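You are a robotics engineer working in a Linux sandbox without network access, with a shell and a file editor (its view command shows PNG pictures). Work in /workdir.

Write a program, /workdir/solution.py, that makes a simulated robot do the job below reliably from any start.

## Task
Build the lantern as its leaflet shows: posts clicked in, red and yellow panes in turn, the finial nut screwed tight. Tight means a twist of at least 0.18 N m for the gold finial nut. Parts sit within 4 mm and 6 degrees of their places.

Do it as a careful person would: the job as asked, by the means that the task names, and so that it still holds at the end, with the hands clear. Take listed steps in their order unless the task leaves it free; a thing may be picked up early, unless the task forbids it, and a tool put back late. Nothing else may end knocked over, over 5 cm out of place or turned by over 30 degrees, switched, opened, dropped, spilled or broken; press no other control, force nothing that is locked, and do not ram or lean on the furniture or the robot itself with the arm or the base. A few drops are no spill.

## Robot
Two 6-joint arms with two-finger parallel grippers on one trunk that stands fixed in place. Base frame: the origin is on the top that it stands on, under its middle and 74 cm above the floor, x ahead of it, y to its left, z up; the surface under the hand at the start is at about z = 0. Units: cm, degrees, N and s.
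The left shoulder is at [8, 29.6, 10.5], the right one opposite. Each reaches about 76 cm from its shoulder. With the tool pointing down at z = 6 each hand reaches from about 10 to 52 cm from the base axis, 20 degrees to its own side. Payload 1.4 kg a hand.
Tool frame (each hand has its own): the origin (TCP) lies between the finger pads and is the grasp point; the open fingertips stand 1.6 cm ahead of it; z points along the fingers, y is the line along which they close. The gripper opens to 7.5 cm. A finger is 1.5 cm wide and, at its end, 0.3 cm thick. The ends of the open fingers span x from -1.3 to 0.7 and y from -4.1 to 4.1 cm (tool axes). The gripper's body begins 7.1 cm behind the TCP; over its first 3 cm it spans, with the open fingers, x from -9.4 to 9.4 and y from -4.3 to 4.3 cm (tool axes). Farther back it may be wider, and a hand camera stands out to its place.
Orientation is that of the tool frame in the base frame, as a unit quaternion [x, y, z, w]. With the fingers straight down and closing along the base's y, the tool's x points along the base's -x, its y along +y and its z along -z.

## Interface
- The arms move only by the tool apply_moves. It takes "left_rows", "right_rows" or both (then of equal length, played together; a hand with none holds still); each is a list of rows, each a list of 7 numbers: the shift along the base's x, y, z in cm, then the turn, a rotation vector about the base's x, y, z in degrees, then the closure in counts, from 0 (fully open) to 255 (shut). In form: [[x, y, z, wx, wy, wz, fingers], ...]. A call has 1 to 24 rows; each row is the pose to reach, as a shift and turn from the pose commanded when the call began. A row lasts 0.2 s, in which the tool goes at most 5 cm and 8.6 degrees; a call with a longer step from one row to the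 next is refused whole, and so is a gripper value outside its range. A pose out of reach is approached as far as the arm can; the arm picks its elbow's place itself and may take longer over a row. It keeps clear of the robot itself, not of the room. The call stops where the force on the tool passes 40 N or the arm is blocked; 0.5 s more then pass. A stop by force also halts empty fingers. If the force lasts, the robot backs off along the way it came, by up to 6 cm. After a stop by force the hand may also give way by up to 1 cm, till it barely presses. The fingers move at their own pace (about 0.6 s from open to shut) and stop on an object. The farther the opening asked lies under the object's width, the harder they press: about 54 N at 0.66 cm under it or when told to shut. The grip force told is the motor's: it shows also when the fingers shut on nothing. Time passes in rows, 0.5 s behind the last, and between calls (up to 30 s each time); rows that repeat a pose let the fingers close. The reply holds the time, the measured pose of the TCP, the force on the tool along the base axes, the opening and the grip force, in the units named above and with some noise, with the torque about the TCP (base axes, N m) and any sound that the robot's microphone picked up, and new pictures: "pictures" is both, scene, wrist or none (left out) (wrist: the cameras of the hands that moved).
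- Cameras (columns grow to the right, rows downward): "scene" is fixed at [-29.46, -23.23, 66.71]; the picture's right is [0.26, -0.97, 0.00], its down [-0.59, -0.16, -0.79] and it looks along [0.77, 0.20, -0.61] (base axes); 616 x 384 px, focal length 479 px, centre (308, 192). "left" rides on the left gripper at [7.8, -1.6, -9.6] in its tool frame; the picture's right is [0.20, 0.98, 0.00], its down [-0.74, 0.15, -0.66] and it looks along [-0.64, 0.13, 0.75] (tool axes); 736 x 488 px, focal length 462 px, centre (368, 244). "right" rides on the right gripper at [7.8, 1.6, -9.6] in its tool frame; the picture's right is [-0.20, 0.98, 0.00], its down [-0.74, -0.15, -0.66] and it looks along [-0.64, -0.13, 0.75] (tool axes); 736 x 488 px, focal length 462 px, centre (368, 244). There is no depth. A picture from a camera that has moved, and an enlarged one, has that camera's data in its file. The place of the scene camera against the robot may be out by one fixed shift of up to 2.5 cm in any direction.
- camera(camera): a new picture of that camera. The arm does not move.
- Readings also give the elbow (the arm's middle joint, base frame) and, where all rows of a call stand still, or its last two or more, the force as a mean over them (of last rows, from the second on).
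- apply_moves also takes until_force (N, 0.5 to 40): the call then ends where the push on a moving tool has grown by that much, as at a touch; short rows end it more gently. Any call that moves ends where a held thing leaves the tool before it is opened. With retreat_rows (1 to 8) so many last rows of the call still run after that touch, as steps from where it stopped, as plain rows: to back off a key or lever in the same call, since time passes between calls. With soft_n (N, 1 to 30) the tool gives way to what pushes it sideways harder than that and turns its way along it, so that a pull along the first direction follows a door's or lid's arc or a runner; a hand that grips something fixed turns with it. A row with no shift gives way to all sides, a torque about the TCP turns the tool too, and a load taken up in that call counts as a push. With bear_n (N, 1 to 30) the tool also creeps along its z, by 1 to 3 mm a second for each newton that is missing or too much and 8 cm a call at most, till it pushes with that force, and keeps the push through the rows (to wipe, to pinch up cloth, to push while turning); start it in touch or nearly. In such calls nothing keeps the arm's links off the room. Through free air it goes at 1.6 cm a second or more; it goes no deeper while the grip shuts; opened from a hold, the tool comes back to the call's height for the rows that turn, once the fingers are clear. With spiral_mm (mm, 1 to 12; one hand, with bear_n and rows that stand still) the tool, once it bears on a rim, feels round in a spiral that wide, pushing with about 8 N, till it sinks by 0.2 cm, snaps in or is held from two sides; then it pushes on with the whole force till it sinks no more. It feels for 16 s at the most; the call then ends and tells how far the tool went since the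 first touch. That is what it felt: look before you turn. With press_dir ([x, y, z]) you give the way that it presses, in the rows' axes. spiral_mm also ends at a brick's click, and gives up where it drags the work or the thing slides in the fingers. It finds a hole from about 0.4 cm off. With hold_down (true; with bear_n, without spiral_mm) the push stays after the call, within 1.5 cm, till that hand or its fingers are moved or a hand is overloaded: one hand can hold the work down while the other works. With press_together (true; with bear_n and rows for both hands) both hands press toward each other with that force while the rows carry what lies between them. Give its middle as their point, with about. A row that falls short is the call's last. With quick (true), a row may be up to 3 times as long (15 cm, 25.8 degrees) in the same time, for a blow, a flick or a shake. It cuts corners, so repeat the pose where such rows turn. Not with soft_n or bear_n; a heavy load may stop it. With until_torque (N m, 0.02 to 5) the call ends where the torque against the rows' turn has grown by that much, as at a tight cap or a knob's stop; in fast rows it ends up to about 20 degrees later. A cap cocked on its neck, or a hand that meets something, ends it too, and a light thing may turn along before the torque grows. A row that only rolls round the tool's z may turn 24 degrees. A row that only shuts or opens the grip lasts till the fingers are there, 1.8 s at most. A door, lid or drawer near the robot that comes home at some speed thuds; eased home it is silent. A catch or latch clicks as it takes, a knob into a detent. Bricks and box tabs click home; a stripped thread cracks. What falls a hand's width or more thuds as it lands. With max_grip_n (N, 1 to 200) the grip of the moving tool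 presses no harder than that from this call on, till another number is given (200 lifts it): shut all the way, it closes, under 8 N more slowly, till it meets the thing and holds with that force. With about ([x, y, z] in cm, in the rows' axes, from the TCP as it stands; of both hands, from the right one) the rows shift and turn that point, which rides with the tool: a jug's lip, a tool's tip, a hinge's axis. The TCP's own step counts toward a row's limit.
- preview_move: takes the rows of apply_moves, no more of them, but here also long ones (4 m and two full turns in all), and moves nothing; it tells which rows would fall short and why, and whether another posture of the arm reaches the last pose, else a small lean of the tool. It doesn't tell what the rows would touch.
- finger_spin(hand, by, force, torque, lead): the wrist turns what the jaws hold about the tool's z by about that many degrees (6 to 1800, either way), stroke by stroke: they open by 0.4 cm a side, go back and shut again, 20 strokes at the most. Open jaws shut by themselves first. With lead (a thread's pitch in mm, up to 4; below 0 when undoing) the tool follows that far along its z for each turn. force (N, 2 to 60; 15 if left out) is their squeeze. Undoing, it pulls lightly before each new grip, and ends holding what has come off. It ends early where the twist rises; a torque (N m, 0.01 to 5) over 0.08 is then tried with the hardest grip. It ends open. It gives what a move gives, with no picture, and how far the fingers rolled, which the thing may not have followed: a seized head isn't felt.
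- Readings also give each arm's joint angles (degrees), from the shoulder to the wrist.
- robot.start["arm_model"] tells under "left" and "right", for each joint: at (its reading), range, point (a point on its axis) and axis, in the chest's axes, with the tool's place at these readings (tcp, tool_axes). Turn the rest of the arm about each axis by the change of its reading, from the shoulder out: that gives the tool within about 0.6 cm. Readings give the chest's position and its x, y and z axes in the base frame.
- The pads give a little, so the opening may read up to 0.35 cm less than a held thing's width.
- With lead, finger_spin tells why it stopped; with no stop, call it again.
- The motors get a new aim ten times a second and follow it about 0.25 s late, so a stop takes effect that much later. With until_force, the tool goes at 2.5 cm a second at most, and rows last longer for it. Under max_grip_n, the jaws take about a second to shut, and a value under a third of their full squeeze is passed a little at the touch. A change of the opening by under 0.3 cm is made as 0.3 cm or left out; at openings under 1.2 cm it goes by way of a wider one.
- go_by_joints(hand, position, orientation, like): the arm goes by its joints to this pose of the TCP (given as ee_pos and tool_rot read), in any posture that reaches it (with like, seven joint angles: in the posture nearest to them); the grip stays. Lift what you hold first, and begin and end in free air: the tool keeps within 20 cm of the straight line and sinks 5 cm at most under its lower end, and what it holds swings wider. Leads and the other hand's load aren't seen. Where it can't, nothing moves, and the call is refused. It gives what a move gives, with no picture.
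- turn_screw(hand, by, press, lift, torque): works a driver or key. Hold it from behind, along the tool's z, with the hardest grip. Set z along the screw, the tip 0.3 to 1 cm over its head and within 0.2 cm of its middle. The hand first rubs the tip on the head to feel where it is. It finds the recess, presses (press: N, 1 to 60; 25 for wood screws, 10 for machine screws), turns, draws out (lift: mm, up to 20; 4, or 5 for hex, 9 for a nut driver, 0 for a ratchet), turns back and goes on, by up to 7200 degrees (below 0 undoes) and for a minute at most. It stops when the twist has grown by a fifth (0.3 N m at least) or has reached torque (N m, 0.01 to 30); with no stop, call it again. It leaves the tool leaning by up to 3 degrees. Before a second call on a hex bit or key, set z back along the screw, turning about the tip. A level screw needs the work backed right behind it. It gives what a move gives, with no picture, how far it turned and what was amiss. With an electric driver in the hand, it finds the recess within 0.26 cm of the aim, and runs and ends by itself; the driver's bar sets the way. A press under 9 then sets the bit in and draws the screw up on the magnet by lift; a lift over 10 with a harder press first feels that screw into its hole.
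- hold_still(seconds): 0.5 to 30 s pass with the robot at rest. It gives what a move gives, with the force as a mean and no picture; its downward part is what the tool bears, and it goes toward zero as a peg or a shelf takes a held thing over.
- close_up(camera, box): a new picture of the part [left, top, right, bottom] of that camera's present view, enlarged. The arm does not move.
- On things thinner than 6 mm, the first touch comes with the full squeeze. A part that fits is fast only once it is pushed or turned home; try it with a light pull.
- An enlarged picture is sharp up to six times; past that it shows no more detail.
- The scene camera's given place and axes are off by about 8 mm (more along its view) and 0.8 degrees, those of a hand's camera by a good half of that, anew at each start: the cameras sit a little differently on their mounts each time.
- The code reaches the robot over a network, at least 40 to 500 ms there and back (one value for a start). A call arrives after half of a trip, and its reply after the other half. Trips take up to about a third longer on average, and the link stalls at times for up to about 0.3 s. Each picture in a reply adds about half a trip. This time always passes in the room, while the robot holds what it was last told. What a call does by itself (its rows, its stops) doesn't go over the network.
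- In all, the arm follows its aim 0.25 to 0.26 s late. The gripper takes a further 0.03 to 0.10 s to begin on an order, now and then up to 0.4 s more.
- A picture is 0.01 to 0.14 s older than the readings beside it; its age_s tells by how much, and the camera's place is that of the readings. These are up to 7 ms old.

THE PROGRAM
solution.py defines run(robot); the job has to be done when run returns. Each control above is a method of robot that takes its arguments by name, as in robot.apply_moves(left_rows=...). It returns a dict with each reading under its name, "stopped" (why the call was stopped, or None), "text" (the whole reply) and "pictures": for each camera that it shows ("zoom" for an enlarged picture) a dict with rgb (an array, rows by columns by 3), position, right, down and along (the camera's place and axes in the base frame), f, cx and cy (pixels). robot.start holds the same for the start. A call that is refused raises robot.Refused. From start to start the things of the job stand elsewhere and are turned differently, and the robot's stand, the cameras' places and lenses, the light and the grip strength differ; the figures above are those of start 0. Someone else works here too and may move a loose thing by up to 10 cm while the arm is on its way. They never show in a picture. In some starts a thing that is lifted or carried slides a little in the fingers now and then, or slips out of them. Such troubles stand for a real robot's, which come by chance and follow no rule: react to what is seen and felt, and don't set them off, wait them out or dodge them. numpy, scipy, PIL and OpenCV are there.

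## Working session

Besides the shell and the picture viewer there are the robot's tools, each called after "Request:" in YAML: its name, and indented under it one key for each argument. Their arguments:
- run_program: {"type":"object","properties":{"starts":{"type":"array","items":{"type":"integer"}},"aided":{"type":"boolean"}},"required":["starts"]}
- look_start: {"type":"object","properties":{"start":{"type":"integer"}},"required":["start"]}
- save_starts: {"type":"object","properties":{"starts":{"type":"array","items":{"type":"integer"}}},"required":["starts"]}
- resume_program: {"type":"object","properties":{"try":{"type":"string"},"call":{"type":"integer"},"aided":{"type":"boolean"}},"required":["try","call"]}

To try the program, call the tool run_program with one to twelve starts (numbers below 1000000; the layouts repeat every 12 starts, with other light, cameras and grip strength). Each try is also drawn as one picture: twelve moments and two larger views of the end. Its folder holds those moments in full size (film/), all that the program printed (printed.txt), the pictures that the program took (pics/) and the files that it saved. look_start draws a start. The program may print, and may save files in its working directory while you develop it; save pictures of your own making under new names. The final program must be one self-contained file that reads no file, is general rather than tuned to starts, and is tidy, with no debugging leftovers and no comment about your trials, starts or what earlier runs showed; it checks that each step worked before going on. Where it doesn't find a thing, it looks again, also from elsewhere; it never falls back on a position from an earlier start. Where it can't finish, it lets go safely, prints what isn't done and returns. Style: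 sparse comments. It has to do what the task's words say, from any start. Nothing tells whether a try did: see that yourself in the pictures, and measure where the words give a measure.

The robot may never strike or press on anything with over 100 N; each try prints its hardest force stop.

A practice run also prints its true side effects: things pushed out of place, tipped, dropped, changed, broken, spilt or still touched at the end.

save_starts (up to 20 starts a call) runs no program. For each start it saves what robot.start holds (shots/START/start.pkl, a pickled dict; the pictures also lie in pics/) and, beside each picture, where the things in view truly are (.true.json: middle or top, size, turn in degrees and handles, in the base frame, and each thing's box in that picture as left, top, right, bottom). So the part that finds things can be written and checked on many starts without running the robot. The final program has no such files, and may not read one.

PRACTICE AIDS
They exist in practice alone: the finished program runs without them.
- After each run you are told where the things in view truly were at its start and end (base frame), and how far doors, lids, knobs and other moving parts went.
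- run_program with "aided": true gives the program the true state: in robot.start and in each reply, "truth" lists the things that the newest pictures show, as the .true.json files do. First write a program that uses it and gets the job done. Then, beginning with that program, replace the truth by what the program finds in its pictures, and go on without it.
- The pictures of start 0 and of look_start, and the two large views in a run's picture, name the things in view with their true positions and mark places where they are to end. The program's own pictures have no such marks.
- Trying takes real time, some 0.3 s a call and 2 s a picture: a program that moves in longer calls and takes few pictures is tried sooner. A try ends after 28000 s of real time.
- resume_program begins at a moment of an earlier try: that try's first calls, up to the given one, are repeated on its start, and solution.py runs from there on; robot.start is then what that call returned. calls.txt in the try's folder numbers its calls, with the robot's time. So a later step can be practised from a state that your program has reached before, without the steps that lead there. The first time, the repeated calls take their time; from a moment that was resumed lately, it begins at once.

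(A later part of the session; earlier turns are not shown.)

```bash
cd /workdir && cat src/d_arm.py
```

```text
# ------------------------------------------------------------ keeping clear

# Upright bodies of each thing: half sizes in x and y, bottom, top, corner radius.
BULK = {
    "base": [(9.2, 9.2, 0, DECK, 9.2), (0.4, 0.4, 0, 14.3, 0.4)],
    "roof": [(9.2, 9.2, 0, 1.5, 9.2), (5.5, 5.5, 0, 2.1, 5.5), (3, 3, 0, 2.9, 3), (1.8, 1.8, 0, 3.7, 1.8)],
    "post": [(0.68, 0.68, 0, 9, 0.68)], "red": [(2.55, 0.2, 0, 9.1, 0)], "yellow": [(2.55, 0.2, 0, 9.1, 0)],
    "ring": [(2.07, 2.07, 0, 4.4, 2.07)], "nut": [(1.4, 1.4, 0, 3.7, 1.4)],
    "post rack": [(6, 9.5, 0, 2, 0)], "pane rack": [(8, 9.5, 0, 2, 0)], "pole": [(7, 7, 0, 150, 7)]}
PANE_BALLS = [(x, 0, z, 0.35) for x in np.linspace(-2.25, 2.25, 6) for z in np.linspace(0.35, 8.7, 8)]
CARGO = {kind: np.array(balls, float) for kind, balls in {
    "post": [(0, 0, z, 0.7) for z in np.linspace(0.7, 8.3, 9)], "red": PANE_BALLS, "yellow": PANE_BALLS,
    "ring": [(*p, 1) for p in lathe([(1, 1.2), (3.4, 1.2)], 6)], "nut": [(0, 0, 1, 1.5), (0, 0, 2.5, 1.2)],
    "roof": [(*p, 0.8) for p in np.r_[lathe([(0.7, 8.4)], 30), lathe([(0.7, 5.5), (0.7, 2.5)], 12)]]}.items()}
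FINGER_BALLS = np.array([
    (x, t / 2, z, max(t / 2, 0.25)) for z, back, front, t, n in [
        (1.35, -0.6, 0.3, 0.35, 3), (0.8, -1.1, 0.45, 0.45, 3), (0.2, -1.7, 0.45, 0.55, 4), (-0.5, -2.4, 0.35, 0.7, 4),
        (-1.3, -3.1, 0.2, 0.9, 4), (-2.2, -4, 0, 1.2, 4), (-3.2, -5, -0.2, 1.5, 4), (-4.3, -6.3, -0.4, 1.9, 4),
        (-5.6, -8.8, -0.6, 2.2, 5)] for x in np.linspace(back, front, n)])
HAND_BALLS = np.array([(x, y, -7.9, 1.7) for x in (-8, -5.6, -3.2, -0.8) for y in (-5, -2.6, 0, 2.6, 5)]
                      + [(-4.4, 0, z, 3.5) for z in (-11, -14, -17, -20)] + [(x, 0, -12, 1.5) for x in (1, 3.5, 6)])
LEVER = np.array([45, 42, 35, 22, 18, 12])


def gap_to(thing, P):
    """Distance of points from a thing's bodies."""
    X = np.abs(apply(inv(thing.world()), P.reshape(-1, 3)) + (0, 0, 100)) - (0, 0, 100)
    best = np.full(len(X), 99.)
    for hx, hy, z0, z1, r in BULK[thing.kind]:
        a, b = X[:, 0] - hx + r, X[:, 1] - hy + r
        side = np.hypot(np.maximum(a, 0), np.maximum(b, 0)) + np.minimum(np.maximum(a, b), 0) - r
        end = np.maximum(z0 - X[:, 2], X[:, 2] - z1)
        best = np.minimum(best, np.hypot(np.maximum(side, 0), np.maximum(end, 0)) + np.minimum(np.maximum(side, end), 0))
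    return best.reshape(P.shape[:-1])


def extent(things):
    """Corners of boxes round the things."""
    return np.concatenate([apply(t.world(), block(2 * hx, 2 * hy, z0, z1)) for t in things for hx, hy, z0, z1, _ in BULK[t.kind]])


def fence_round(points):
    return ConvexHull(np.asarray(points)[:, :2]).equations


class Room:
    """What is known to stand about, and the fences within which nothing else does."""

    def __init__(self, robot):
        self.things, self.pole = [], Node("pole", pose((-4, 0, 0)))
        self.arms = [Arm(robot, name, self) for name in HANDS]
        self.left, self.right = self.arms
        self.home = []
        for arm in self.arms:
            P, r = arm.balls(arm.q[None])
            self.home.append(np.concatenate([P[0] + r[:, None] * d for d in lathe([(0, 1)], 8)]))
        self.home = np.concatenate(self.home)
        self.kit = np.zeros((0, 3))
        self.widen([])

    def widen(self, things):
        """Takes the ground under these things into the fences."""
        for thing in things:
            hx, hy, _, _, r = BULK[thing.kind][0]
            rim = lathe([(0, r + 2.5)], 12) if r else rounded(2 * hx + 5, 2 * hy + 5, 2.5, 0, 1)
            self.kit = np.r_[self.kit, apply(thing.world(), rim)]
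        low = self.home[self.home[:, 2] < 20]
        self.low_fence = fence_round(np.r_[self.kit, low[low[:, 0] > 25], block(20, 52, 0, 1, (2, 0))])
        self.high_fence = fence_round(np.r_[self.kit, self.home, block(30, 68, 0, 1)])
        self.floor = 0 if len(self.kit) else 16

    def of(self, *kinds):
        return [t for t in self.things if t.kind in kinds]

    def other(self, arm):
        return self.right if arm is self.left else self.left

    def in_sight(self):
        return self.things + [n for arm in self.arms for n in (arm.hand, arm.camera, *arm.fingers)]


# -------------------------------------------------------------------- arms

class Arm:
    """One arm. Its readings differ from the truth: `hand` is the best estimate of the true tool pose."""

    def __init__(self, robot, name, room):
        self.robot, self.name, self.room = robot, name, room
        self.root = np.add(robot.start["arm_model"][name]["point"][0], robot.start["chest position"])
        self.root[2] = robot.start["chest position"][2]
        self.hand = Node("palm", np.eye(4))
        self.fingers = [Node("finger", np.eye(4), self.hand) for _ in range(2)]
        self.zero, self.tool, self.error = np.zeros(6), np.eye(4), np.eye(4)
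        self.held, self.closure, self.lens = None, 0, np.array([robot.start["pictures"][name][k] for k in ("cx", "cy", "f")])
        self.read(robot.start)
        self.command = self.reading.copy()
        self.mount = inv(self.reading) @ camera_pose(robot.start["pictures"][name])
        self.camera = Node("lens", self.mount, self.hand)
        self.random = np.random.default_rng(1)

    def read(self, reply):
        get = lambda key: np.array(reply[f"{self.name}_{key}"], float)
        self.reading = pose(get("ee_pos"), Rotation.from_quat(get("tool_rot")).as_matrix())
        self.width, self.force, self.torque = float(get("width")), get("contact_force"), get("ft_torque")
        self.put(inverse(self.root, self.reading)[0])
        for finger, s in zip(self.fingers, (1, -1)):
            finger.T = pose((0, s * self.width / 2, 0), np.diag([1., s, 1]))

    def put(self, q):
        self.q, self.hand.T = q, self.true(q)[0]

    def true(self, q):
        T, joints = forward(self.root, q + self.zero)
        return T @ self.tool @ self.error, joints

    def trust(self):
        """Keeps what a fit found about the hand's pose."""
        self.error = self.error @ inv(self.true(self.q)[0]) @ self.hand.T

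    def solve(self, T):
        return inverse(self.root, T @ inv(self.tool @ self.error), self.zero)

    def to_read(self, T):
        """What the readings will show when the tool is truly at T."""
        return forward(self.root, self.solve(T)[0])[0]

    def balls(self, q, width=None, cargo=True):
        """Balls that fill the arm and what it carries; the arm's own big ones come first."""
        T, joints = self.true(q)
        width = self.width if width is None else width
        F = FINGER_BALLS + (0, width / 2, 0, 0)
        local = [[(*self.mount[:3, 3] - 1.2 * self.mount[:3, 2], 2.6)], HAND_BALLS, F, F * (1, -1, 1, 1)]
        if cargo and self.held:
            local.append(np.c_[apply(self.held.T, CARGO[self.held.kind][:, :3]), CARGO[self.held.kind][:, 3]])
        local = np.concatenate(local)
        shoulder, elbow, pitch, wrist = joints
        limbs = [a + s * (b - a) for a, b, ss in ((shoulder, elbow, (0.5, 0.75, 1)), (elbow, pitch, (0.2, 0.4, 0.6, 0.8, 1)),
                                                  (pitch, wrist, (0.5, 1))) for s in ss]
        P = np.concatenate([np.stack(limbs, -2), apply(T, local[:, :3])], -2)
        return P, np.r_[np.full(len(limbs), 4.), local[:, 3]]

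    def clearance(self, q, width=None, cargo=True, skip=(), alone=False):
        """For each posture the room around the arm in cm, less a share that grows away from the fingertips."""
        P, r = self.balls(q, width, cargo)
        room, big = self.room, r > 1.45
        grown = r + 0.8 * big
        gap = P[..., 2] - room.floor
        for thing in [*room.things, room.pole]:
            if thing not in skip and self.hand not in thing.chain():
                E = extent([thing])
                near = (np.abs(P - (E.max(0) + E.min(0)) / 2) < np.ptp(E, axis=0) / 2 + grown[:, None] + 4).all(-1)
                gap[near] = np.minimum(gap[near], gap_to(thing, P[near]))
        low, high = (-(P[..., :2] @ f[:, :2].T + f[:, 2]).max(-1) for f in (room.low_fence, room.high_fence))
        fence = np.minimum(high, np.maximum(low, P[..., 2] - 21)) + 2
        fence[:, :3] = 99
        gap = (np.minimum(gap, fence) - grown).min(-1)
        if not alone:
            other = room.other(self)
            Q, s = other.balls(other.q[None])
            mine, theirs = (np.flatnonzero((k > 1.75) | (np.arange(len(k)) % 4 == 0)) for k in (r, s))
            between = norm(P[:, mine, None] - Q[0, theirs], axis=-1) - r[mine, None] - s[theirs]
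            gap = np.minimum(gap, between.min((1, 2)) - 2.5)
        return gap

    def route(self, goal):
        """Postures from here to the goal, clear of everything and high where they can be."""
        ends = np.array([self.q, goal])
        tight = np.minimum(self.clearance(ends) - 0.25, 1.5)

        def free(a, b):
            q = a + np.linspace(0, 1, int(norm((b - a) * LEVER) / 1.3) + 2)[:, None] * (b - a)
            need = np.minimum(1.5, (tight + 0.12 * norm((q[:, None] - ends) * LEVER, axis=2)).min(1))
            return all((self.clearance(q[k::3]) > need[k::3]).all() for k in range(min(3, len(q))))

        if norm((goal - self.q) * LEVER) < 12 and free(*ends):
            return ends
        for scatter in (0.25, 0.45, 0.7):
            s = np.clip(self.random.uniform(-0.3, 1.3, (400, 1)), 0, 1)
            q = self.q + s * (goal - self.q) + self.random.normal(0, scatter, (400, 6)) * self.random.uniform(0.3, 1, (400, 1))
            q = q[((q > LOW + 0.1) & (q < HIGH - 0.1)).all(1) & (np.abs(q[:, 4]) < 1.3) & (q[:, 2] > 0.6)]
            q = np.r_[ends, q[self.clearance(q) > 2]]
            P, r = self.balls(q)
            low = np.clip(16.5 - (P[..., 2] - r).min(1), 0, 12) / 3
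            cost = (norm((q[:, None] - q) * LEVER, axis=2) + 3) * (1 + np.maximum(low[:, None], low))
            checked = set()
            for _ in range(60):
                before = dijkstra(cost, indices=1, return_predecessors=True)[1]
                if before[0] < 0:
                    break
                path = [0]
                while path[-1] != 1:
                    path.append(before[path[-1]])
                for a, b in zip(path, path[1:]):
                    if (a, b) not in checked and not free(q[a], q[b]):
                        cost[a, b] = cost[b, a] = 0
                        break
                    checked.add((a, b))
                else:
                    return q[path]
        raise Trouble(f"no clear way for the {self.name} arm")

    def play(self, poses, **options):
        """Runs the commanded poses as rows; tells whether all of them ran."""
        for i in range(0, len(poses), 24):
            part = poses[i:i + 24]
            rows = [[*(T[:3, 3] - self.command[:3, 3]).tolist(), *deg(logm(T[:3, :3] @ self.command[:3, :3].T)).tolist(),
                     self.closure] for T in part]
            self.reply = self.robot.apply_moves(**{self.name + "_rows": rows}, **options)
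            for arm in self.room.arms:
                arm.read(self.reply)
            cut = bool(self.reply["stopped"]) or "out of reach" in self.reply["text"]
            cm, degrees = apart(self.reading, part[-1])
            lost = cut or cm > 2.5 or degrees > 8 or "now the measured" in self.reply["text"]
            self.command = self.reading.copy() if lost else part[-1].copy()
            if cut:
                return False
        return True

    def travel(self, T):
        """Through free air to the true pose T."""
        if apart(self.hand.T, T)[0] > 12:
            self.error = np.eye(4)
        goal, room = self.solve(T)
        if room < 0:
            raise Trouble(f"out of the {self.name} arm's reach")
        path, poses = self.route(goal), []
        path[0] = inverse(self.root, self.command)[0]
        for a, b in zip(path, path[1:]):
            fine = forward(self.root, a + np.linspace(0, 1, 41)[:, None] * (b - a))[0]
            steps = np.array([apart(A, B) for A, B in zip(fine, fine[1:])]).max(0) * 40
            n = int(max(steps / (3.6, 7.5))) + 1
            poses += list(forward(self.root, a + np.arange(1, n + 1)[:, None] / n * (b - a))[0])
        if not self.play(poses):
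            raise Trouble(f"the {self.name} arm was stopped on its way")

    def slide(self, T, step=1.5, **options):
        """Straight to the true pose T."""
        goal = self.to_read(T)
        cm, degrees = apart(self.command, goal)
        return self.play(line(self.command, goal, int(max(cm / step, degrees / 6)) + 1), **options)

    def nudge(self, d, step=1.5, **options):
        """Shifts the commanded pose."""
        return self.play(line(self.command, shifted(self.command, d), int(norm(d) / step) + 1), **options)

    def settle(self, T, within=0.08, tries=3):
        """To the true pose T, making up for the joints' give."""
        for _ in range(tries):
            goal = self.to_read(T)
            miss, twist = goal[:3, 3] - self.reading[:3, 3], logm(goal[:3, :3] @ self.reading[:3, :3].T)
            if norm(miss) < within and deg(norm(twist)) < 1:
                break
            aim = pose(self.command[:3, 3] + miss, expm(twist) @ self.command[:3, :3])
            self.play(line(self.command, aim, int(max(norm(miss), deg(norm(twist)) / 4)) + 1))

    def jaws(self, width, **options):
        self.closure = int(round(255 * np.clip(1 - width / 7.5, 0, 1)))
        self.play([self.command], **options)

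    def look(self, around=None):
        """A picture from the hand's camera, enlarged round some points if they are given."""
        if around is not None:
            C = apply(inv(self.camera.world()), around)
            uv = self.lens[:2] + self.lens[2] * C[:, :2] / np.maximum(C[:, 2:], 1)
            size = 2 * self.lens[:2]
            half = size / 2 * np.clip(((np.ptp(uv, axis=0) + 30) / size).max(), 0.2, 1)
            middle = np.clip((uv.min(0) + uv.max(0)) / 2, half, size - half)
            if half[0] < 0.4 * size[0]:
                box = np.r_[np.ceil(middle - half), np.floor(middle + half)].astype(int).tolist()
                return View(self.robot.close_up(camera=self.name, box=box)["pictures"]["zoom"], self.camera)
        return View(self.robot.camera(camera=self.name)["pictures"][self.name], self.camera)

    def viewpoints(self, point, distances=(24, 34), pixel=(368, 120), sway=(90, 20), n=3000):
        """Reachable, clear poses from which the point shows near this pixel."""
        rnd = self.random
        R = (pointing(heading(point - self.root) + rnd.uniform(-100, 100, n), rnd.uniform(-30, 60, n))
             @ turn(0, rnd.normal(0, 0.25, n)))
        uv = (np.array(pixel) + rnd.uniform(-1, 1, (n, 2)) * sway - self.lens[:2]) / self.lens[2]
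        sight = apply(self.camera.T, unit(np.c_[uv, np.ones(n)]) * rnd.uniform(*distances, (n, 1)))
        T = pose(point - np.einsum("nij,nj->ni", R, sight), R)
        q, room = self.solve(T)
        ok = (room > 6) & (np.abs(q[:, 4]) < 1.2)
        T, q = T[ok], q[ok]
        ok = self.clearance(q) > 2 if len(q) else []
        return T[ok], q[ok]
```

```bash
cd /workdir && cat src/e_find.py src/e_plan.py
```

```text
# --------------------------------------------------------------- searching

TABLE_TONE = np.array([3.03, 0.16, 0.2])
CELL = 0.5
GROUND = np.stack(np.meshgrid(np.arange(-8, 74, CELL), np.arange(-58, 46, CELL), [0.], indexing="ij"), -1)[:, :, 0]
LYING_NUT = pose((-1.75, 0, 1.35), ry(101))


def ramp(v, a, b):
    return np.clip((v - a) / (b - a), 0, 1)


class Shot(View):
    """A picture kept for searching, with the arms masked out and its pixels sorted by colour."""

    def __init__(self, picture, room, arm=None):
        self.arm, self.q = arm, arm and arm.q
        super().__init__(picture, Node(None, arm.camera.world() if arm else room.scene))
        for other in room.arms:
            P, r = other.balls(other.q[None])
            uv, C = self.project(P[0])
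            for at, depth, radius in zip(uv, C[:, 2], r + (0.25 if other is arm else 1.5)):
                if depth > radius + 1 and np.abs(at).max() < 5000:
                    cv2.circle(self.open, tuple(at.astype(int).tolist()), int(self.f * radius / depth), 0, -1)
        table, some = TABLE_TONE, self.tone[::4, ::4][self.open[::4, ::4] > 0]
        for wide in (2, 1.5, 1):
            near = (np.abs(some - table) < wide * np.array([0.15, 0.05, 0.05])).all(1)
            table = np.median(some[near], 0) if near.sum() > 400 else table
        b, r, y = np.moveaxis(self.tone - table.astype(np.float32), -1, 0)
        gold = ramp(y, 0.17, 0.33) * ramp(r - y, 0.5, 0.25)
        self.colour = {"gold": gold, "red": ramp(r, 0.42, 0.62) * (1 - gold),
                       "wood": ramp(r, 0.06, 0.15) * ramp(r, 0.75, 0.55) * ramp(b, -0.12, -0.25) * ramp(y, 0.25, 0.1),
                       "white": ramp(b - 1.5 * y - r, 0.14, 0.3) * ramp(b, -0.2, -0.05)}
        self.colour["pane"] = gold + self.colour["red"]

    def colours(self, name, X):
        """How much the points have this colour, and whether they are in the picture."""
        uv, C = self.project(X)
        shown = self.shows(uv, C)
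        return sample(self.colour[name], uv) * shown, shown


def spots(xs, ys, z):
    return np.array([(x, y, z) for x in xs for y in ys], float)


def border(x, y, z):
    return np.r_[spots(np.linspace(-x, x, 5), (-y, y), z), spots((-x, x), np.linspace(-y, y, 5), z)]


def hexagon(r, z):
    corners = lathe([(z, r)], 6)
    return np.concatenate([corners + s * (np.roll(corners, 1, 0) - corners) for s in (0, 1 / 3, 2 / 3)])


def roof_stencil(z):
    return [("red", np.r_[lathe([(z + 1.5, 7.8)], 6) @ rz(6).T, lathe([(z + 1.5, 7.8)], 6) @ rz(-6).T,
                          lathe([(z + 1.5, 6.5), (z + 1.5, 4)], 6) @ rz(30).T], True),
            ("gold", lathe([(z + 3.6, 1.2)], 6), True), ("red", hexagon(10.6, z + 1.5), False)]


def lying_pane(colour):
    return Pattern([(colour, spots((-3.8, -1.5, 1.5, 3.8), (-1.9, 1.9), 0.4), True), (colour, border(5.5, 3.5, 0.4), False)],
                   range(0, 180, 8), [pose(R=rz(a)) @ pose((-4.55, 0, 0.2), ry(90) @ rz(90)) for a in (0, 180)])


# A stencil lists points that have, or have not, a colour. It is tried at each heading; a match stands for one of the poses.
Pattern = namedtuple("Pattern", "stencil headings poses")
AS_IS = [np.eye(4)]
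PATTERNS = {
    "base": [Pattern([("wood", np.r_[hexagon(8, DECK), hexagon(4.5, DECK)], True), ("wood", hexagon(10.6, 0.5), False)],
                     range(0, 60, 6), AS_IS)],
    "roofed": [Pattern(roof_stencil(10), range(0, 60, 6), AS_IS)],
    "roof": [Pattern(roof_stencil(0), range(0, 60, 6), AS_IS)],
    "post rack": [Pattern([("white", border(5.2, 8.7, 2), True), ("white", border(7.3, 10.8, 2), False),
                           ("wood", np.r_[spots((-3.5, 3.5), (-7, 0, 7), 4), spots((-3.5, 3.5), (-7, 0, 7), 7)], True)],
                          range(0, 180, 5), AS_IS)],
    "pane rack": [Pattern([("white", border(7.3, 8.8, 2), True), ("white", border(9.3, 10.8, 2), False),
                           ("pane", np.r_[spots((-6, -2.6, 2.6, 6), (-7.5, 0, 7.5), 4), spots((-6, -2.6, 2.6, 6), (-7.5, 0, 7.5), 8)], True)],
                          range(0, 180, 5), AS_IS)],
    "ring": [Pattern([("white", lathe([(4.4, 1.25)], 8), True), ("white", lathe([(4.4, 3.2), (0, 3.6)], 12), False)], [0], AS_IS)],
    "nut": [Pattern([("gold", lathe([(1.5, 0.6)], 6), True), ("pane", lathe([(1.5, 3), (1.5, 4)], 12), False),
                     ("white", lathe([(0, 3)], 12), False)], [0], AS_IS + [pose(R=rz(a)) @ LYING_NUT for a in range(0, 360, 20)])],
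    "post": [Pattern([("wood", spots(np.linspace(-3.8, 3.8, 7), [0], 0.7), True), ("wood", border(5.6, 1.8, 0.7), False)],
                     range(0, 180, 6), [pose(R=rz(a)) @ pose((-4.5, 0, 0.675), ry(90)) for a in (0, 180)])],
    "red": [lying_pane("red")], "yellow": [lying_pane("gold")]}


def scan(shots, pattern, allowed, n=5):
    """The best few matches of a stencil on the table: score, and pose."""
    layers, best, yaw = {}, np.zeros(GROUND.shape[:2]), np.zeros(GROUND.shape[:2])
    for colour, z in {(colour, z) for colour, P, _ in pattern.stencil for z in P[:, 2]}:
        value, shown = np.sum([shot.colours(colour, GROUND + (0, 0, z)) for shot in shots], 0)
        layers[colour, z] = np.pad(cv2.GaussianBlur((value / (shown + 0.2)).astype(np.float32), (0, 0), 0.7), 40)
    w, h = best.shape
    for a in pattern.headings:
        score = np.ones_like(best)
        for colour, P, wanted in pattern.stencil:
            cells = np.round(P @ rz(a).T / CELL).astype(int) + 40
            mean = sum(layers[colour, z][i:i + w, j:j + h] for (i, j, _), z in zip(cells, P[:, 2])) / len(P)
            score *= 0.03 + mean if wanted else (1 - mean) ** 2
        yaw[score > best] = a
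        best = np.maximum(best, score)
    best, found = best * allowed, []
    while len(found) < n and best.max() > max([0.25 * s for s, _ in found], default=0):
        at = np.unravel_index(np.argmax(best), best.shape)
        found.append((best[at], pose(GROUND[at], rz(yaw[at]))))
        best[norm(GROUND - GROUND[at], axis=2) < 3] = 0
    return found


def resting(node, cm, degrees):
    """The expected pose of a thing that can shift and turn on the table."""
    A = np.kron(np.eye(2), node.T[:3, :3])
    return node.T.copy(), A.T @ spread([cm, cm, 0.03], [0.1, 0.1, degrees]) @ A


# ------------------------------------------------------ grasps and regrasps

class Hold:
    """One way to grip a part. Pinches: height on the part, offset across it, depth along the fingers, merit."""

    def __init__(self, pinches, width, opening, grip, leans=(-65, 65), headings=(0,), liked=10, final=True):
        self.width, self.opening, self.grip, self.final = width, opening, grip, final
        found = [(pose((x, 0, z), pointing(a, lean)) @ pose((0, 0, -depth)), merit - abs(lean - liked) / 15)
                 for z, x, depth, merit in pinches for lean in range(leans[0], leans[1] + 1, 5) for a in headings]
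        self.poses, self.merit = (np.array(column) for column in zip(*found))
        self.height = pinches[0][0]


PANE_HOLDS = [Hold([(8.1, x, 0.4, -abs(x) / 2) for x in (-1.2, -0.6, 0, 0.6, 1.2)], 0.39, 2.4, 40),
              Hold([(7.9, 0, 0.3, 0)], 5.06, 6.8, 12, headings=(90,), final=False)]
HOLDS = {"post": [Hold([(7.9, 0, 0.1, 0)], 1.35, 3.4, 200)], "red": PANE_HOLDS, "yellow": PANE_HOLDS,
         "ring": [Hold([(3.2, 0, 0.7, 0), (3.7, 0, 0.9, -1)], 4, 6.4, 20)],
         "roof": [Hold([(3.3, 0, 0.9, 0)], 3.7, 6, 200, headings=(0, 15, 30, 45))],
         "nut": [Hold([(0.9, 0, 1.2, 0), (1.1, 0, 1.1, -0.5)], 2.7, 4.6, 200, (10, 35), liked=20),
                 Hold([(0.9, 0, 1.2, 0)], 2.7, 4.8, 30, (-140, 140), final=False, liked=0)]}
TURNS = {"post": 36, "red": 2, "yellow": 2, "ring": 36, "roof": 6, "nut": 36}
Plan = namedtuple("Plan", "score arm hold pick place seat")


def alike(kind):
    """The turns about a part's axis that change nothing."""
    return pose(R=rz(np.arange(TURNS[kind]) * 360 / TURNS[kind]))


def backed(T, cm):
    return T @ pose((0, 0, -cm))


class Seat:
    """A place for a part, on a holder or on the table.

    way: shifts from there on the way in. mouth: how much higher the part rests if it misses.
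    poses: the part's allowed poses in the seat's frame. settled: the pose that it takes once let go.
    """

    def __init__(self, kind, holder, T, way, mouth=0, poses=None, settled=None):
        self.kind, self.holder, self.node = kind, holder, Node(None, T, holder)
        self.way, self.mouth, self.settled, self.part = np.array(way, float), mouth, settled, None
        self.poses = alike(kind) if poses is None else poses

    def shifts(self):
        return self.way @ self.holder.world()[:3, :3].T if self.holder else self.way


def lantern_seats(base):
    """The places of the parts, in the order of the leaflet."""
    seats = [Seat("ring", base, pose((0, 0, DECK)), [(0, 0, 13.5), (0, 0, 12.2)], ROD_TOP - DECK)]
    seats += [Seat("post", base, pose(R=rz(a)) @ pose((CIRCLE, 0, 1.4)), [(0, 0, 3.2), (0, 0, 1.6)], 1.2)
              for a in range(0, 360, 60)]
    for kind, first in (("red", 30), ("yellow", 90)):
        seats += [Seat(kind, base, pose(R=rz(a)) @ pose((APOTHEM, 0, 1.1), rz(90)),
                       [rz(a) @ (2.6, 0, 2.5), (0, 0, 2.3), (0, 0, 1.9)], 1.5) for a in range(first, 360, 120)]
    return seats + [Seat("roof", base, pose((0, 0, 10)), [(0, 0, 6.2), (0, 0, 4.8)], 4.3),
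                    Seat("nut", base, pose((0, 0, ROD_TOP - 0.3)), [(0, 0, 1.8), (0, 0, 0.7)], 0.3)]


def rack_seats(rack):
    if rack.kind == "post rack":
        return [Seat("post", rack, pose((x, y, 0.8)), [(0, 0, 3.2), (0, 0, 1.6)], 1.2) for x in (-3.5, 3.5) for y in (-7, 0, 7)]
    return [Seat("red", rack, pose((x, y, 0.5)), [(0, 0, 3.5), (0, 0, 1.9)], 1.5) for x in (-4.3, 4.3) for y in (-7.5, 0, 7.5)]


def parking(arm):
    return pose((27, 0.93 * arm.root[1], 27), pointing(0, 32))


class Planner:
    """Chooses arm and grasp, and where no single grasp will do, a place to set the part down in between."""

    def __init__(self, room, part):
        self.room, self.part = room, part

    def ease(self, arm, hold, T, shifts):
        """For tool poses T that hold the part, how easy it is to come, hold and leave; -inf where it can't."""
        stages = [(T, hold.opening, 0), (backed(T, 2.5), hold.opening, 0.3), (backed(T, 5), hold.opening, 0.5)]
        stages += [(shifted(T, d), hold.width, 0) for d in shifts]
        solved = [arm.solve(S) for S, _, _ in stages]
        room = np.min([r for _, r in solved], 0)
        ok = np.nonzero((room > 3) & (np.abs(solved[0][0][..., 4]) < 1.25) & (T[..., 2, 2] < -0.2))
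        gap = np.full(len(ok[0]), 1.2)
        for k, ((q, _), (_, width, more)) in enumerate(zip(solved, stages)):
            live = gap > 0.05
            if live.any():
                gap[live] = np.minimum(gap[live], arm.clearance(q[ok][live], width, False, [self.part], k != 2) - more)
        score = np.full(room.shape, -np.inf)
        score[ok] = np.where(gap > 0.05, 3 * gap + np.minimum(room[ok], 12) / 4 - np.abs(solved[0][0][ok][:, 4]), -np.inf)
        return score

    def options(self, poses, shifts=((0, 0, 1.5), (0, 0, 3)), among=None, final=False):
        """For each arm and hold: the ease of each grasp with the part in the best of these poses, and the tool's pose."""
        found = {}
        for arm in self.room.arms:
            other = self.room.other(arm)
            here = other.q
            other.put(other.solve(parking(other))[0])
            for hold in HOLDS[self.part.kind]:
                T = poses[None] @ hold.poses[:, None]
                score = np.full(T.shape[:2], -np.inf)
                wanted = np.isfinite(among[arm, hold][0]) if among else np.ones(len(T), bool)
                if wanted.any() and (hold.final or not final):
                    score[wanted] = self.ease(arm, hold, T[wanted], shifts)
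                found[arm, hold] = score.max(1), T[np.arange(len(T)), score.argmax(1)]
            other.put(here)
        return found

    def link(self, picks, places, seat):
        plans = []
        for (arm, hold), (a, pick) in picks.items():
            b, place = places[arm, hold]
            k = np.argmax(hold.merit + a + b)
            plans.append(Plan(hold.merit[k] + a[k] + b[k], arm, hold, pick[k], place[k], seat))
        return max(plans, key=lambda plan: plan.score)

    def into(self, seat, picks=None, final=False):
        return self.options(seat.node.world() @ seat.poses, seat.shifts(), picks, final)

    def out_of(self, T):
        return self.options(T @ alike(self.part.kind))

    def direct(self, seat):
        self.picks = self.out_of(self.part.world())
        return self.link(self.picks, self.into(seat, self.picks, True), seat)

    def detour(self, seat, spares):
        """The first move of the best chain of two or three."""
        end, stops = self.into(seat, final=True), []
        for spare in spares:
            leave = self.out_of(spare.node.world() @ (spare.poses[0] if spare.settled is None else spare.settled))
            stops.append((self.link(self.picks, self.into(spare, self.picks), spare), leave, self.link(leave, end, seat).score))
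        chains = [(min(first.score, last) + first.score / 9, first) for first, _, last in stops]
        if max((score for score, _ in chains), default=-np.inf) < 2:
            for second, _, last in stops:
                if np.isfinite(last):
                    come = self.into(second.seat)
                    chains += [(min(first.score, self.link(leave, come, None).score, last) + first.score / 9 - 2, first)
                               for first, leave, _ in stops]
        score, first = max(chains, key=lambda chain: chain[0], default=(-np.inf, None))
        return first and first._replace(score=score)

    def free_spots(self, n=5):
        """Places on the table with room round them, within easy reach."""
        room = self.room
        P = np.stack(np.meshgrid(np.arange(12, 50, 2.), np.arange(-36, 37, 2.), [0.5]), -1).reshape(-1, 3)
        gap = np.min([gap_to(t, P) - 2 * (t.kind != "pole") * (extent([t])[:, 2].max() > 5)
                      for t in [*room.things, room.pole] if t is not self.part], 0)
        gap = np.minimum(gap, -(P[:, :2] @ room.low_fence[:, :2].T + room.low_fence[:, 2]).max(1) - 2)
        reach = np.min([np.abs(norm(P[:, :2] - arm.root[:2], axis=1) - 31) for arm in room.arms], 0)
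        score, spots = np.where(gap > 3, np.minimum(gap, 9) - np.maximum(reach - 5, 0) / 2, -np.inf), []
        while len(spots) < n and np.isfinite(score.max()):
            spots.append(P[np.argmax(score)] * (1, 1, 0))
            score[norm(P - spots[-1], axis=1) < 7] = -np.inf
        return spots

    def table_seats(self):
        kind, seats, way = self.part.kind, [], [(0, 0, 3), (0, 0, 1)]
        for spot in self.free_spots():
            if kind != "nut":
                seats.append(Seat(kind, None, pose(spot), way))
                continue
            tipped = np.array([pose((0, 0, 1.37 * abs(np.sin(rad(t)))), rz(a) @ ry(t)) for t in (-26, 26) for a in range(0, 360, 15)])
            seats.append(Seat(kind, None, pose(spot), way, poses=tipped, settled=np.eye(4)))
            arm = min(self.room.arms, key=lambda arm: norm(spot - arm.root))
            seats.append(Seat(kind, None, pose(spot, rz(heading(arm.root - spot))), way, poses=LYING_NUT @ pose(R=rz([0, 180]))))
        return seats
```

```bash
cd /workdir && cat src/f_job.py
```

```text
# ----------------------------------------------------------------- handling

# Points that the watching hand should see, from the mouth of each seat.
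SIGHTS = {"post": [(0, 0, 0.2), (0, 0, 0.9), (0, 0, 2), (0, 0, 5)], "ring": [(0, 0, -6), (0, 0, -0.5), (0, 0, 0.5), (0, 0, 2)],
          "red": [(x, 0, z) for x in (-2.2, 2.2) for z in (0.3, 1, 4, 8)], "roof": [(0, 0, -11), (0, 0, -7), (0, 0, 3)],
          "nut": [(0, 0, -0.4), (0, 0, 0.5), (0, 0, 1.5), (0, 0, 3)]}
SIGHTS["yellow"] = SIGHTS["red"]
FLAT = spread([0.15, 0.15, 0.03], [0.1, 0.1, 0.6])


class Job:
    def __init__(self, robot):
        self.robot, self.room = robot, Room(robot)

    def family(self, thing):
        return [t for t in self.room.things if thing in t.chain()]

    def fit_mounts(self):
        for arm in self.room.arms:
            view = View(self.robot.start["pictures"][arm.name], arm.camera)
            fit = Fit([(view, arm.fingers)], {arm.camera: (arm.mount, spread(0.45, 0.45))}, [arm.hand, *arm.fingers])
            fit.rough(1.4).refine((0.6, 0.4, 0.2, 0.1))
            print("mount", arm.name, np.round(fit.support(), 2))  #D

    def calibrate(self):
        """Finds the joints' zero errors from several sightings of the base."""
        room, base, seen = self.room, self.base, []
        for arm in room.arms:
            T, q = arm.viewpoints(base.place + (0, 0, 3), (22, 32), n=4000)
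            P, r = arm.balls(q)
            high = (P[..., 2] - r).min(1) > 15.5
            T, q, been = T[high], q[high], [arm.q]
            for _ in range(4):
                i = np.argmax(norm(q[:, None] - np.array(been), axis=2).min(1))
                been.append(q[i])
                arm.travel(T[i])
                fit = Fit([(arm.look(), self.family(base))], {arm.hand: (arm.hand.T.copy(), spread(1, 3))}, room.in_sight())
                share, length = fit.rough(4).refine((1.2, 0.8, 0.5, 0.25, 0.15)).support()
                if share > 0.7 and length > 150:
                    seen.append((arm, arm.q, inv(base.T) @ arm.hand.T))
            self.park(arm)

        def misses(x):
            T, out = pose((x[0], x[1], 0), rz(x[2])), [x[3:] / np.tile(np.repeat([rad(1.5), 0.1, rad(0.4)], (6, 3, 3)), 2)]
            for arm, q, relative in seen:
                y = x[3:].reshape(2, 12)[room.arms.index(arm)]
                model = forward(arm.root, q + y[:6])[0] @ pose(y[6:9], expm(y[9:]))
                out.append(twist_of(inv(model) @ T @ relative) / np.repeat([0.1, rad(0.2)], 3))
            return np.concatenate(out)

        found = least_squares(misses, np.r_[base.place[:2], heading(base.T[:3, 0]), np.zeros(24)], x_scale="jac")
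        print("calib", len(seen), np.round(np.sqrt(np.mean(found.fun[24:] ** 2)), 2), (found.x[:2] - base.place[:2]).round(2))  #D
        base.T = pose((*found.x[:2], 0), rz(found.x[2]))
        for arm, y in zip(room.arms, found.x[3:].reshape(2, 12)):
            arm.zero, arm.tool, arm.error = y[:6], pose(y[6:9], expm(y[9:])), np.eye(4)
            arm.put(arm.q)

    def park(self, arm):
        if apart(arm.hand.T, parking(arm))[0] > 3:
            arm.travel(parking(arm))
        if not arm.held and arm.closure < 255:
            arm.jaws(0)

    def in_grip(self, part):
        """What is known of a part's pose in the fingers: it can slide and swing between them."""
        A = np.kron(np.eye(2), part.T[:3, :3])
        cov = np.linalg.inv(A.T @ spread([0.2, 0.04, 0.2], [0.7, 0.5, 0.7]) @ A)
        about, pinch = part.T[1, :3], inv(part.T)[:3, 3]
        swing = rad(3) * np.r_[np.cross(pinch, about), about]
        cov[5, 5] += rad(4) ** 2 * (part.kind == "roof")
        return np.linalg.inv(cov + np.outer(swing, swing))

    def fix(self, arms, anchor, part=None, cm=0.8):
        """Looks with these hands and refines their poses, the anchor's and that of a part in a hand."""
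        targets = self.family(anchor) + ([part] if part else [])
        free = {arm.hand: (arm.hand.T.copy(), spread(0.4 * cm, 0.6 * cm)) for arm in arms}
        for thing in targets:
            if thing is part:
                free[part] = (part.T.copy(), self.in_grip(part))
            elif thing.parent:
                free[thing] = (thing.rest, spread(0.1, 1))
            else:
                A = np.kron(np.eye(2), thing.T[:3, :3])
                free[thing] = (thing.T.copy(), A.T @ FLAT @ A)
        around = np.concatenate([extent([t]) + d for t in targets for d in (-1.5, 1.5)])
        fit = Fit([(arm.look(around), targets) for arm in arms], free, self.room.in_sight())
        keep(self, fit)  #D
        fit.refine([c for c in (1.8, 1.2, 0.8, 0.5) if c <= cm] + [0.25, 0.15])
        for arm in arms:
            arm.trust()
        return fit

    def watch(self, arm, points, poses):
        """Sets the other hand where its camera sees the points while this one works at the poses."""
        other, here = self.room.other(arm), arm.q
        T, q = other.viewpoints(points.mean(0), (22, 50), (368, 120), (220, 60), 7000)
        T, q = np.r_[other.hand.T[None], T[:500]], np.r_[other.q[None], q[:500]]
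        gap = np.full(len(q), 9.)
        for posture in arm.solve(np.array(poses))[0]:
            arm.put(posture)
            gap = np.minimum(gap, other.clearance(q))
        B, r = arm.balls(arm.q[None], cargo=False)
        across = arm.hand.T[:3, 1]
        arm.put(here)
        camera = T @ other.camera.T
        C = apply(inv(camera), points)
        uv = other.lens[:2] + other.lens[2] * C[..., :2] / np.maximum(C[..., 2:], 1)
        shown = (uv > 30).all(2) & (uv[..., 0] < 700) & (uv[..., 1] < np.minimum(150 + np.abs(uv[..., 0] - 380), 450))
        sight = points + unit(camera[:, None, :3, 3] - points)[:, None] * np.arange(1, 22, 0.4)[:, None, None]
        for k in range(len(q)):
            shown[k] &= (norm(sight[k, ::2, :, None] - B[0], axis=-1) > r + 0.2).all((0, 2))
        for thing in self.room.things:
            if arm.hand not in thing.chain():
                shown &= (gap_to(thing, sight) > 0.1).all(1) | (gap_to(thing, points) < 0)
        way = unit(points.mean(0) - camera[:, :3, 3])
        P, s = other.balls(q)
        score = (8 * shown.mean(1) + 4 * np.abs(way @ across) - norm(C.mean(1), axis=1) / 20 - 2 * np.abs(way[:, 2] + 0.55)
                 + np.minimum(gap, 4) / 2 + np.minimum((P[..., 2] - s).min(1), 16) / 5)
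        score[0] += 0.5
        score[gap < 1.5] = -np.inf
        i = np.argmax(score)
        print("  watch", i, len(q), shown[i].mean().round(2), gap[i].round(1), score[i].round(1), way[i].round(2), abs(way[i] @ across).round(2))  #D
        if score[i] == -np.inf:
            self.park(other)
        elif i:
            other.travel(T[i])

    def choose(self, seat):
        """The part to take for this seat, and the plan for its next move."""
        planners = [Planner(self.room, part) for part in self.room.of(seat.kind) if part.parent is not self.base]
        plans = [planner.direct(seat) for planner in planners]
        if max(plan.score for plan in plans) < 2:
            for k, planner in enumerate(planners):
                spares = [s for s in self.spares if s.part is None and TURNS[s.kind] == TURNS[seat.kind]]
                plan = planner.detour(seat, spares if seat.kind in ("post", "red", "yellow") else planner.table_seats())
                if plan and plan.score - 3 > plans[k].score:
                    plans[k] = plan._replace(score=plan.score - 3)
        k = np.argmax([plan.score for plan in plans])
        if plans[k].score == -np.inf:
            raise Trouble(f"no way to grasp the {seat.kind} and bring it in")
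        return planners[k].part, plans[k]

    def take(self, part, plan):
        arm, hold = plan.arm, plan.hold
        anchor, grasp = part.chain()[-1], inv(part.world()) @ plan.pick
        self.park(self.room.other(arm))
        arm.jaws(hold.opening)
        arm.travel(backed(plan.pick, 5))
        fit = self.fix([arm], anchor, cm=1.2)
        report(self, fit, "pre " + part.kind)  #D
        arm.slide(backed(part.world() @ grasp, 1.5))
        arm.settle(backed(part.world() @ grasp, 1.5), 0.15, 1)
        fit = self.fix([arm], anchor, cm=0.5)
        report(self, fit, "at " + part.kind)  #D
        arm.settle(part.world() @ grasp, 0.1, 3)
        arm.jaws(0, max_grip_n=hold.grip)
        show(arm, "closed")  #D
        for seat in self.spares:
            if seat.part is part:
                seat.part = None
        part.attach(arm.hand)
        part.T[1, 3] -= apply(part.T, (0, 0, hold.height))[1]
        arm.held = part
        arm.nudge((0, 0, 3), 0.7)

    def aim(self, part, plan):
        """A function that gives the tool's pose with the part at a shift from its seat."""
        seat = plan.seat
        now = inv(seat.node.world()) @ plan.place @ part.T
        wanted = min(seat.poses, key=lambda T: apart(T, now)[1])
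        if TURNS[part.kind] > 6:
            wanted = wanted @ pose(R=rz(heading((inv(wanted) @ now)[:3, 0])))
        return lambda d=(0, 0, 0): shifted(seat.node.world() @ wanted @ inv(part.T), d)

    def hover(self, part, plan, goal):
        """Brings the part just over the mouth of its seat, by what both hands see."""
        arm, seat = plan.arm, plan.seat
        for _ in range(4):
            arm.settle(goal(seat.shifts()[-1]), 0.1, 2)
            before = arm.hand.T[:3, 3] - goal(seat.shifts()[-1])[:3, 3]
            fit = self.fix([arm, self.room.other(arm)], seat.holder, part, 0.5)
            report(self, fit, "hover " + part.kind)  #D
            cm, degrees = apart(arm.hand.T, goal(seat.shifts()[-1]))
            print("  miss", round(cm, 2), round(degrees, 1), true_of(self, part), true_of(self, seat.holder))  #D
            if norm(arm.hand.T[:3, 3] - goal(seat.shifts()[-1])[:3, 3] - before) < 0.25 and degrees < 2:
                break
        arm.settle(goal(seat.shifts()[-1]), 0.06, 3)

    def lower(self, arm, goal, z, step=0.4):
        """Lowers the part to z over its seat; tells whether it followed."""
        lag, force = arm.reading[2, 3] - arm.command[2, 3], arm.force[2]
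        d = goal((0, 0, z))[:3, 3] - arm.hand.T[:3, 3]
        arm.nudge(d, step)
        show(arm, f"lower {z:.1f} at {(arm.hand.T - goal())[:3, 3].round(2)}")  #D
        return arm.reading[2, 3] - arm.command[2, 3] - lag < 0.3 or arm.force[2] - force < 4

    def enter(self, part, plan, goal):
        arm, seat = plan.arm, plan.seat
        for _ in range(5):
            self.hover(part, plan, goal)
            if self.lower(arm, goal, max(seat.mouth - 0.8, 0)):
                return
            arm.slide(goal(seat.shifts()[-1]), 0.5)
        raise Trouble(f"the {part.kind} does not go in")

    def click(self, arm):
        for _ in range(9):
            arm.nudge((0, 0, -0.4), 0.2)
            show(arm, "press")  #D
            if "snap" in arm.reply["text"]:
                return True
            if arm.reply["stopped"]:
                break
        return False

    def put(self, part, plan):
        arm, seat, goal = plan.arm, plan.seat, self.aim(part, plan)
        arm.travel(goal(seat.shifts()[0]))
        if seat.holder:
            points = apply(seat.node.world(), np.array(SIGHTS[part.kind]) + (0, 0, seat.mouth))
            self.watch(arm, points, [backed(goal(), 5), goal(), *map(goal, seat.shifts())])
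            fit = self.fix([arm, self.room.other(arm)], seat.holder, part, 1.2)
            report(self, fit, "over " + part.kind)  #D
            if len(seat.way) > 2:
                arm.settle(goal(seat.shifts()[0]), 0.15, 2)
            for d in seat.shifts()[1:]:
                arm.slide(goal(d), 0.8)
            self.enter(part, plan, goal)
        else:
            arm.slide(goal(seat.shifts()[-1]))
        if part.kind == "nut" and seat.holder:
            return
        if part.kind == "post" and seat.holder is self.base:
            self.lower(arm, goal, 0)
            if "snap" not in arm.reply["text"]:
                self.click(arm)
            arm.slide(goal((0, 0, -0.1)), 0.5)
        else:
            self.lower(arm, goal, -0.1 if seat.holder else -0.2, 0.6)
        arm.jaws(plan.hold.opening)
        arm.held, seat.part = None, part
        T = goal() @ part.T if seat.settled is None else seat.node.world() @ seat.settled
        part.parent, part.T = None, T
        part.attach(seat.holder)
        part.rest = part.T.copy()
        arm.slide(backed(arm.hand.T, 5))
```

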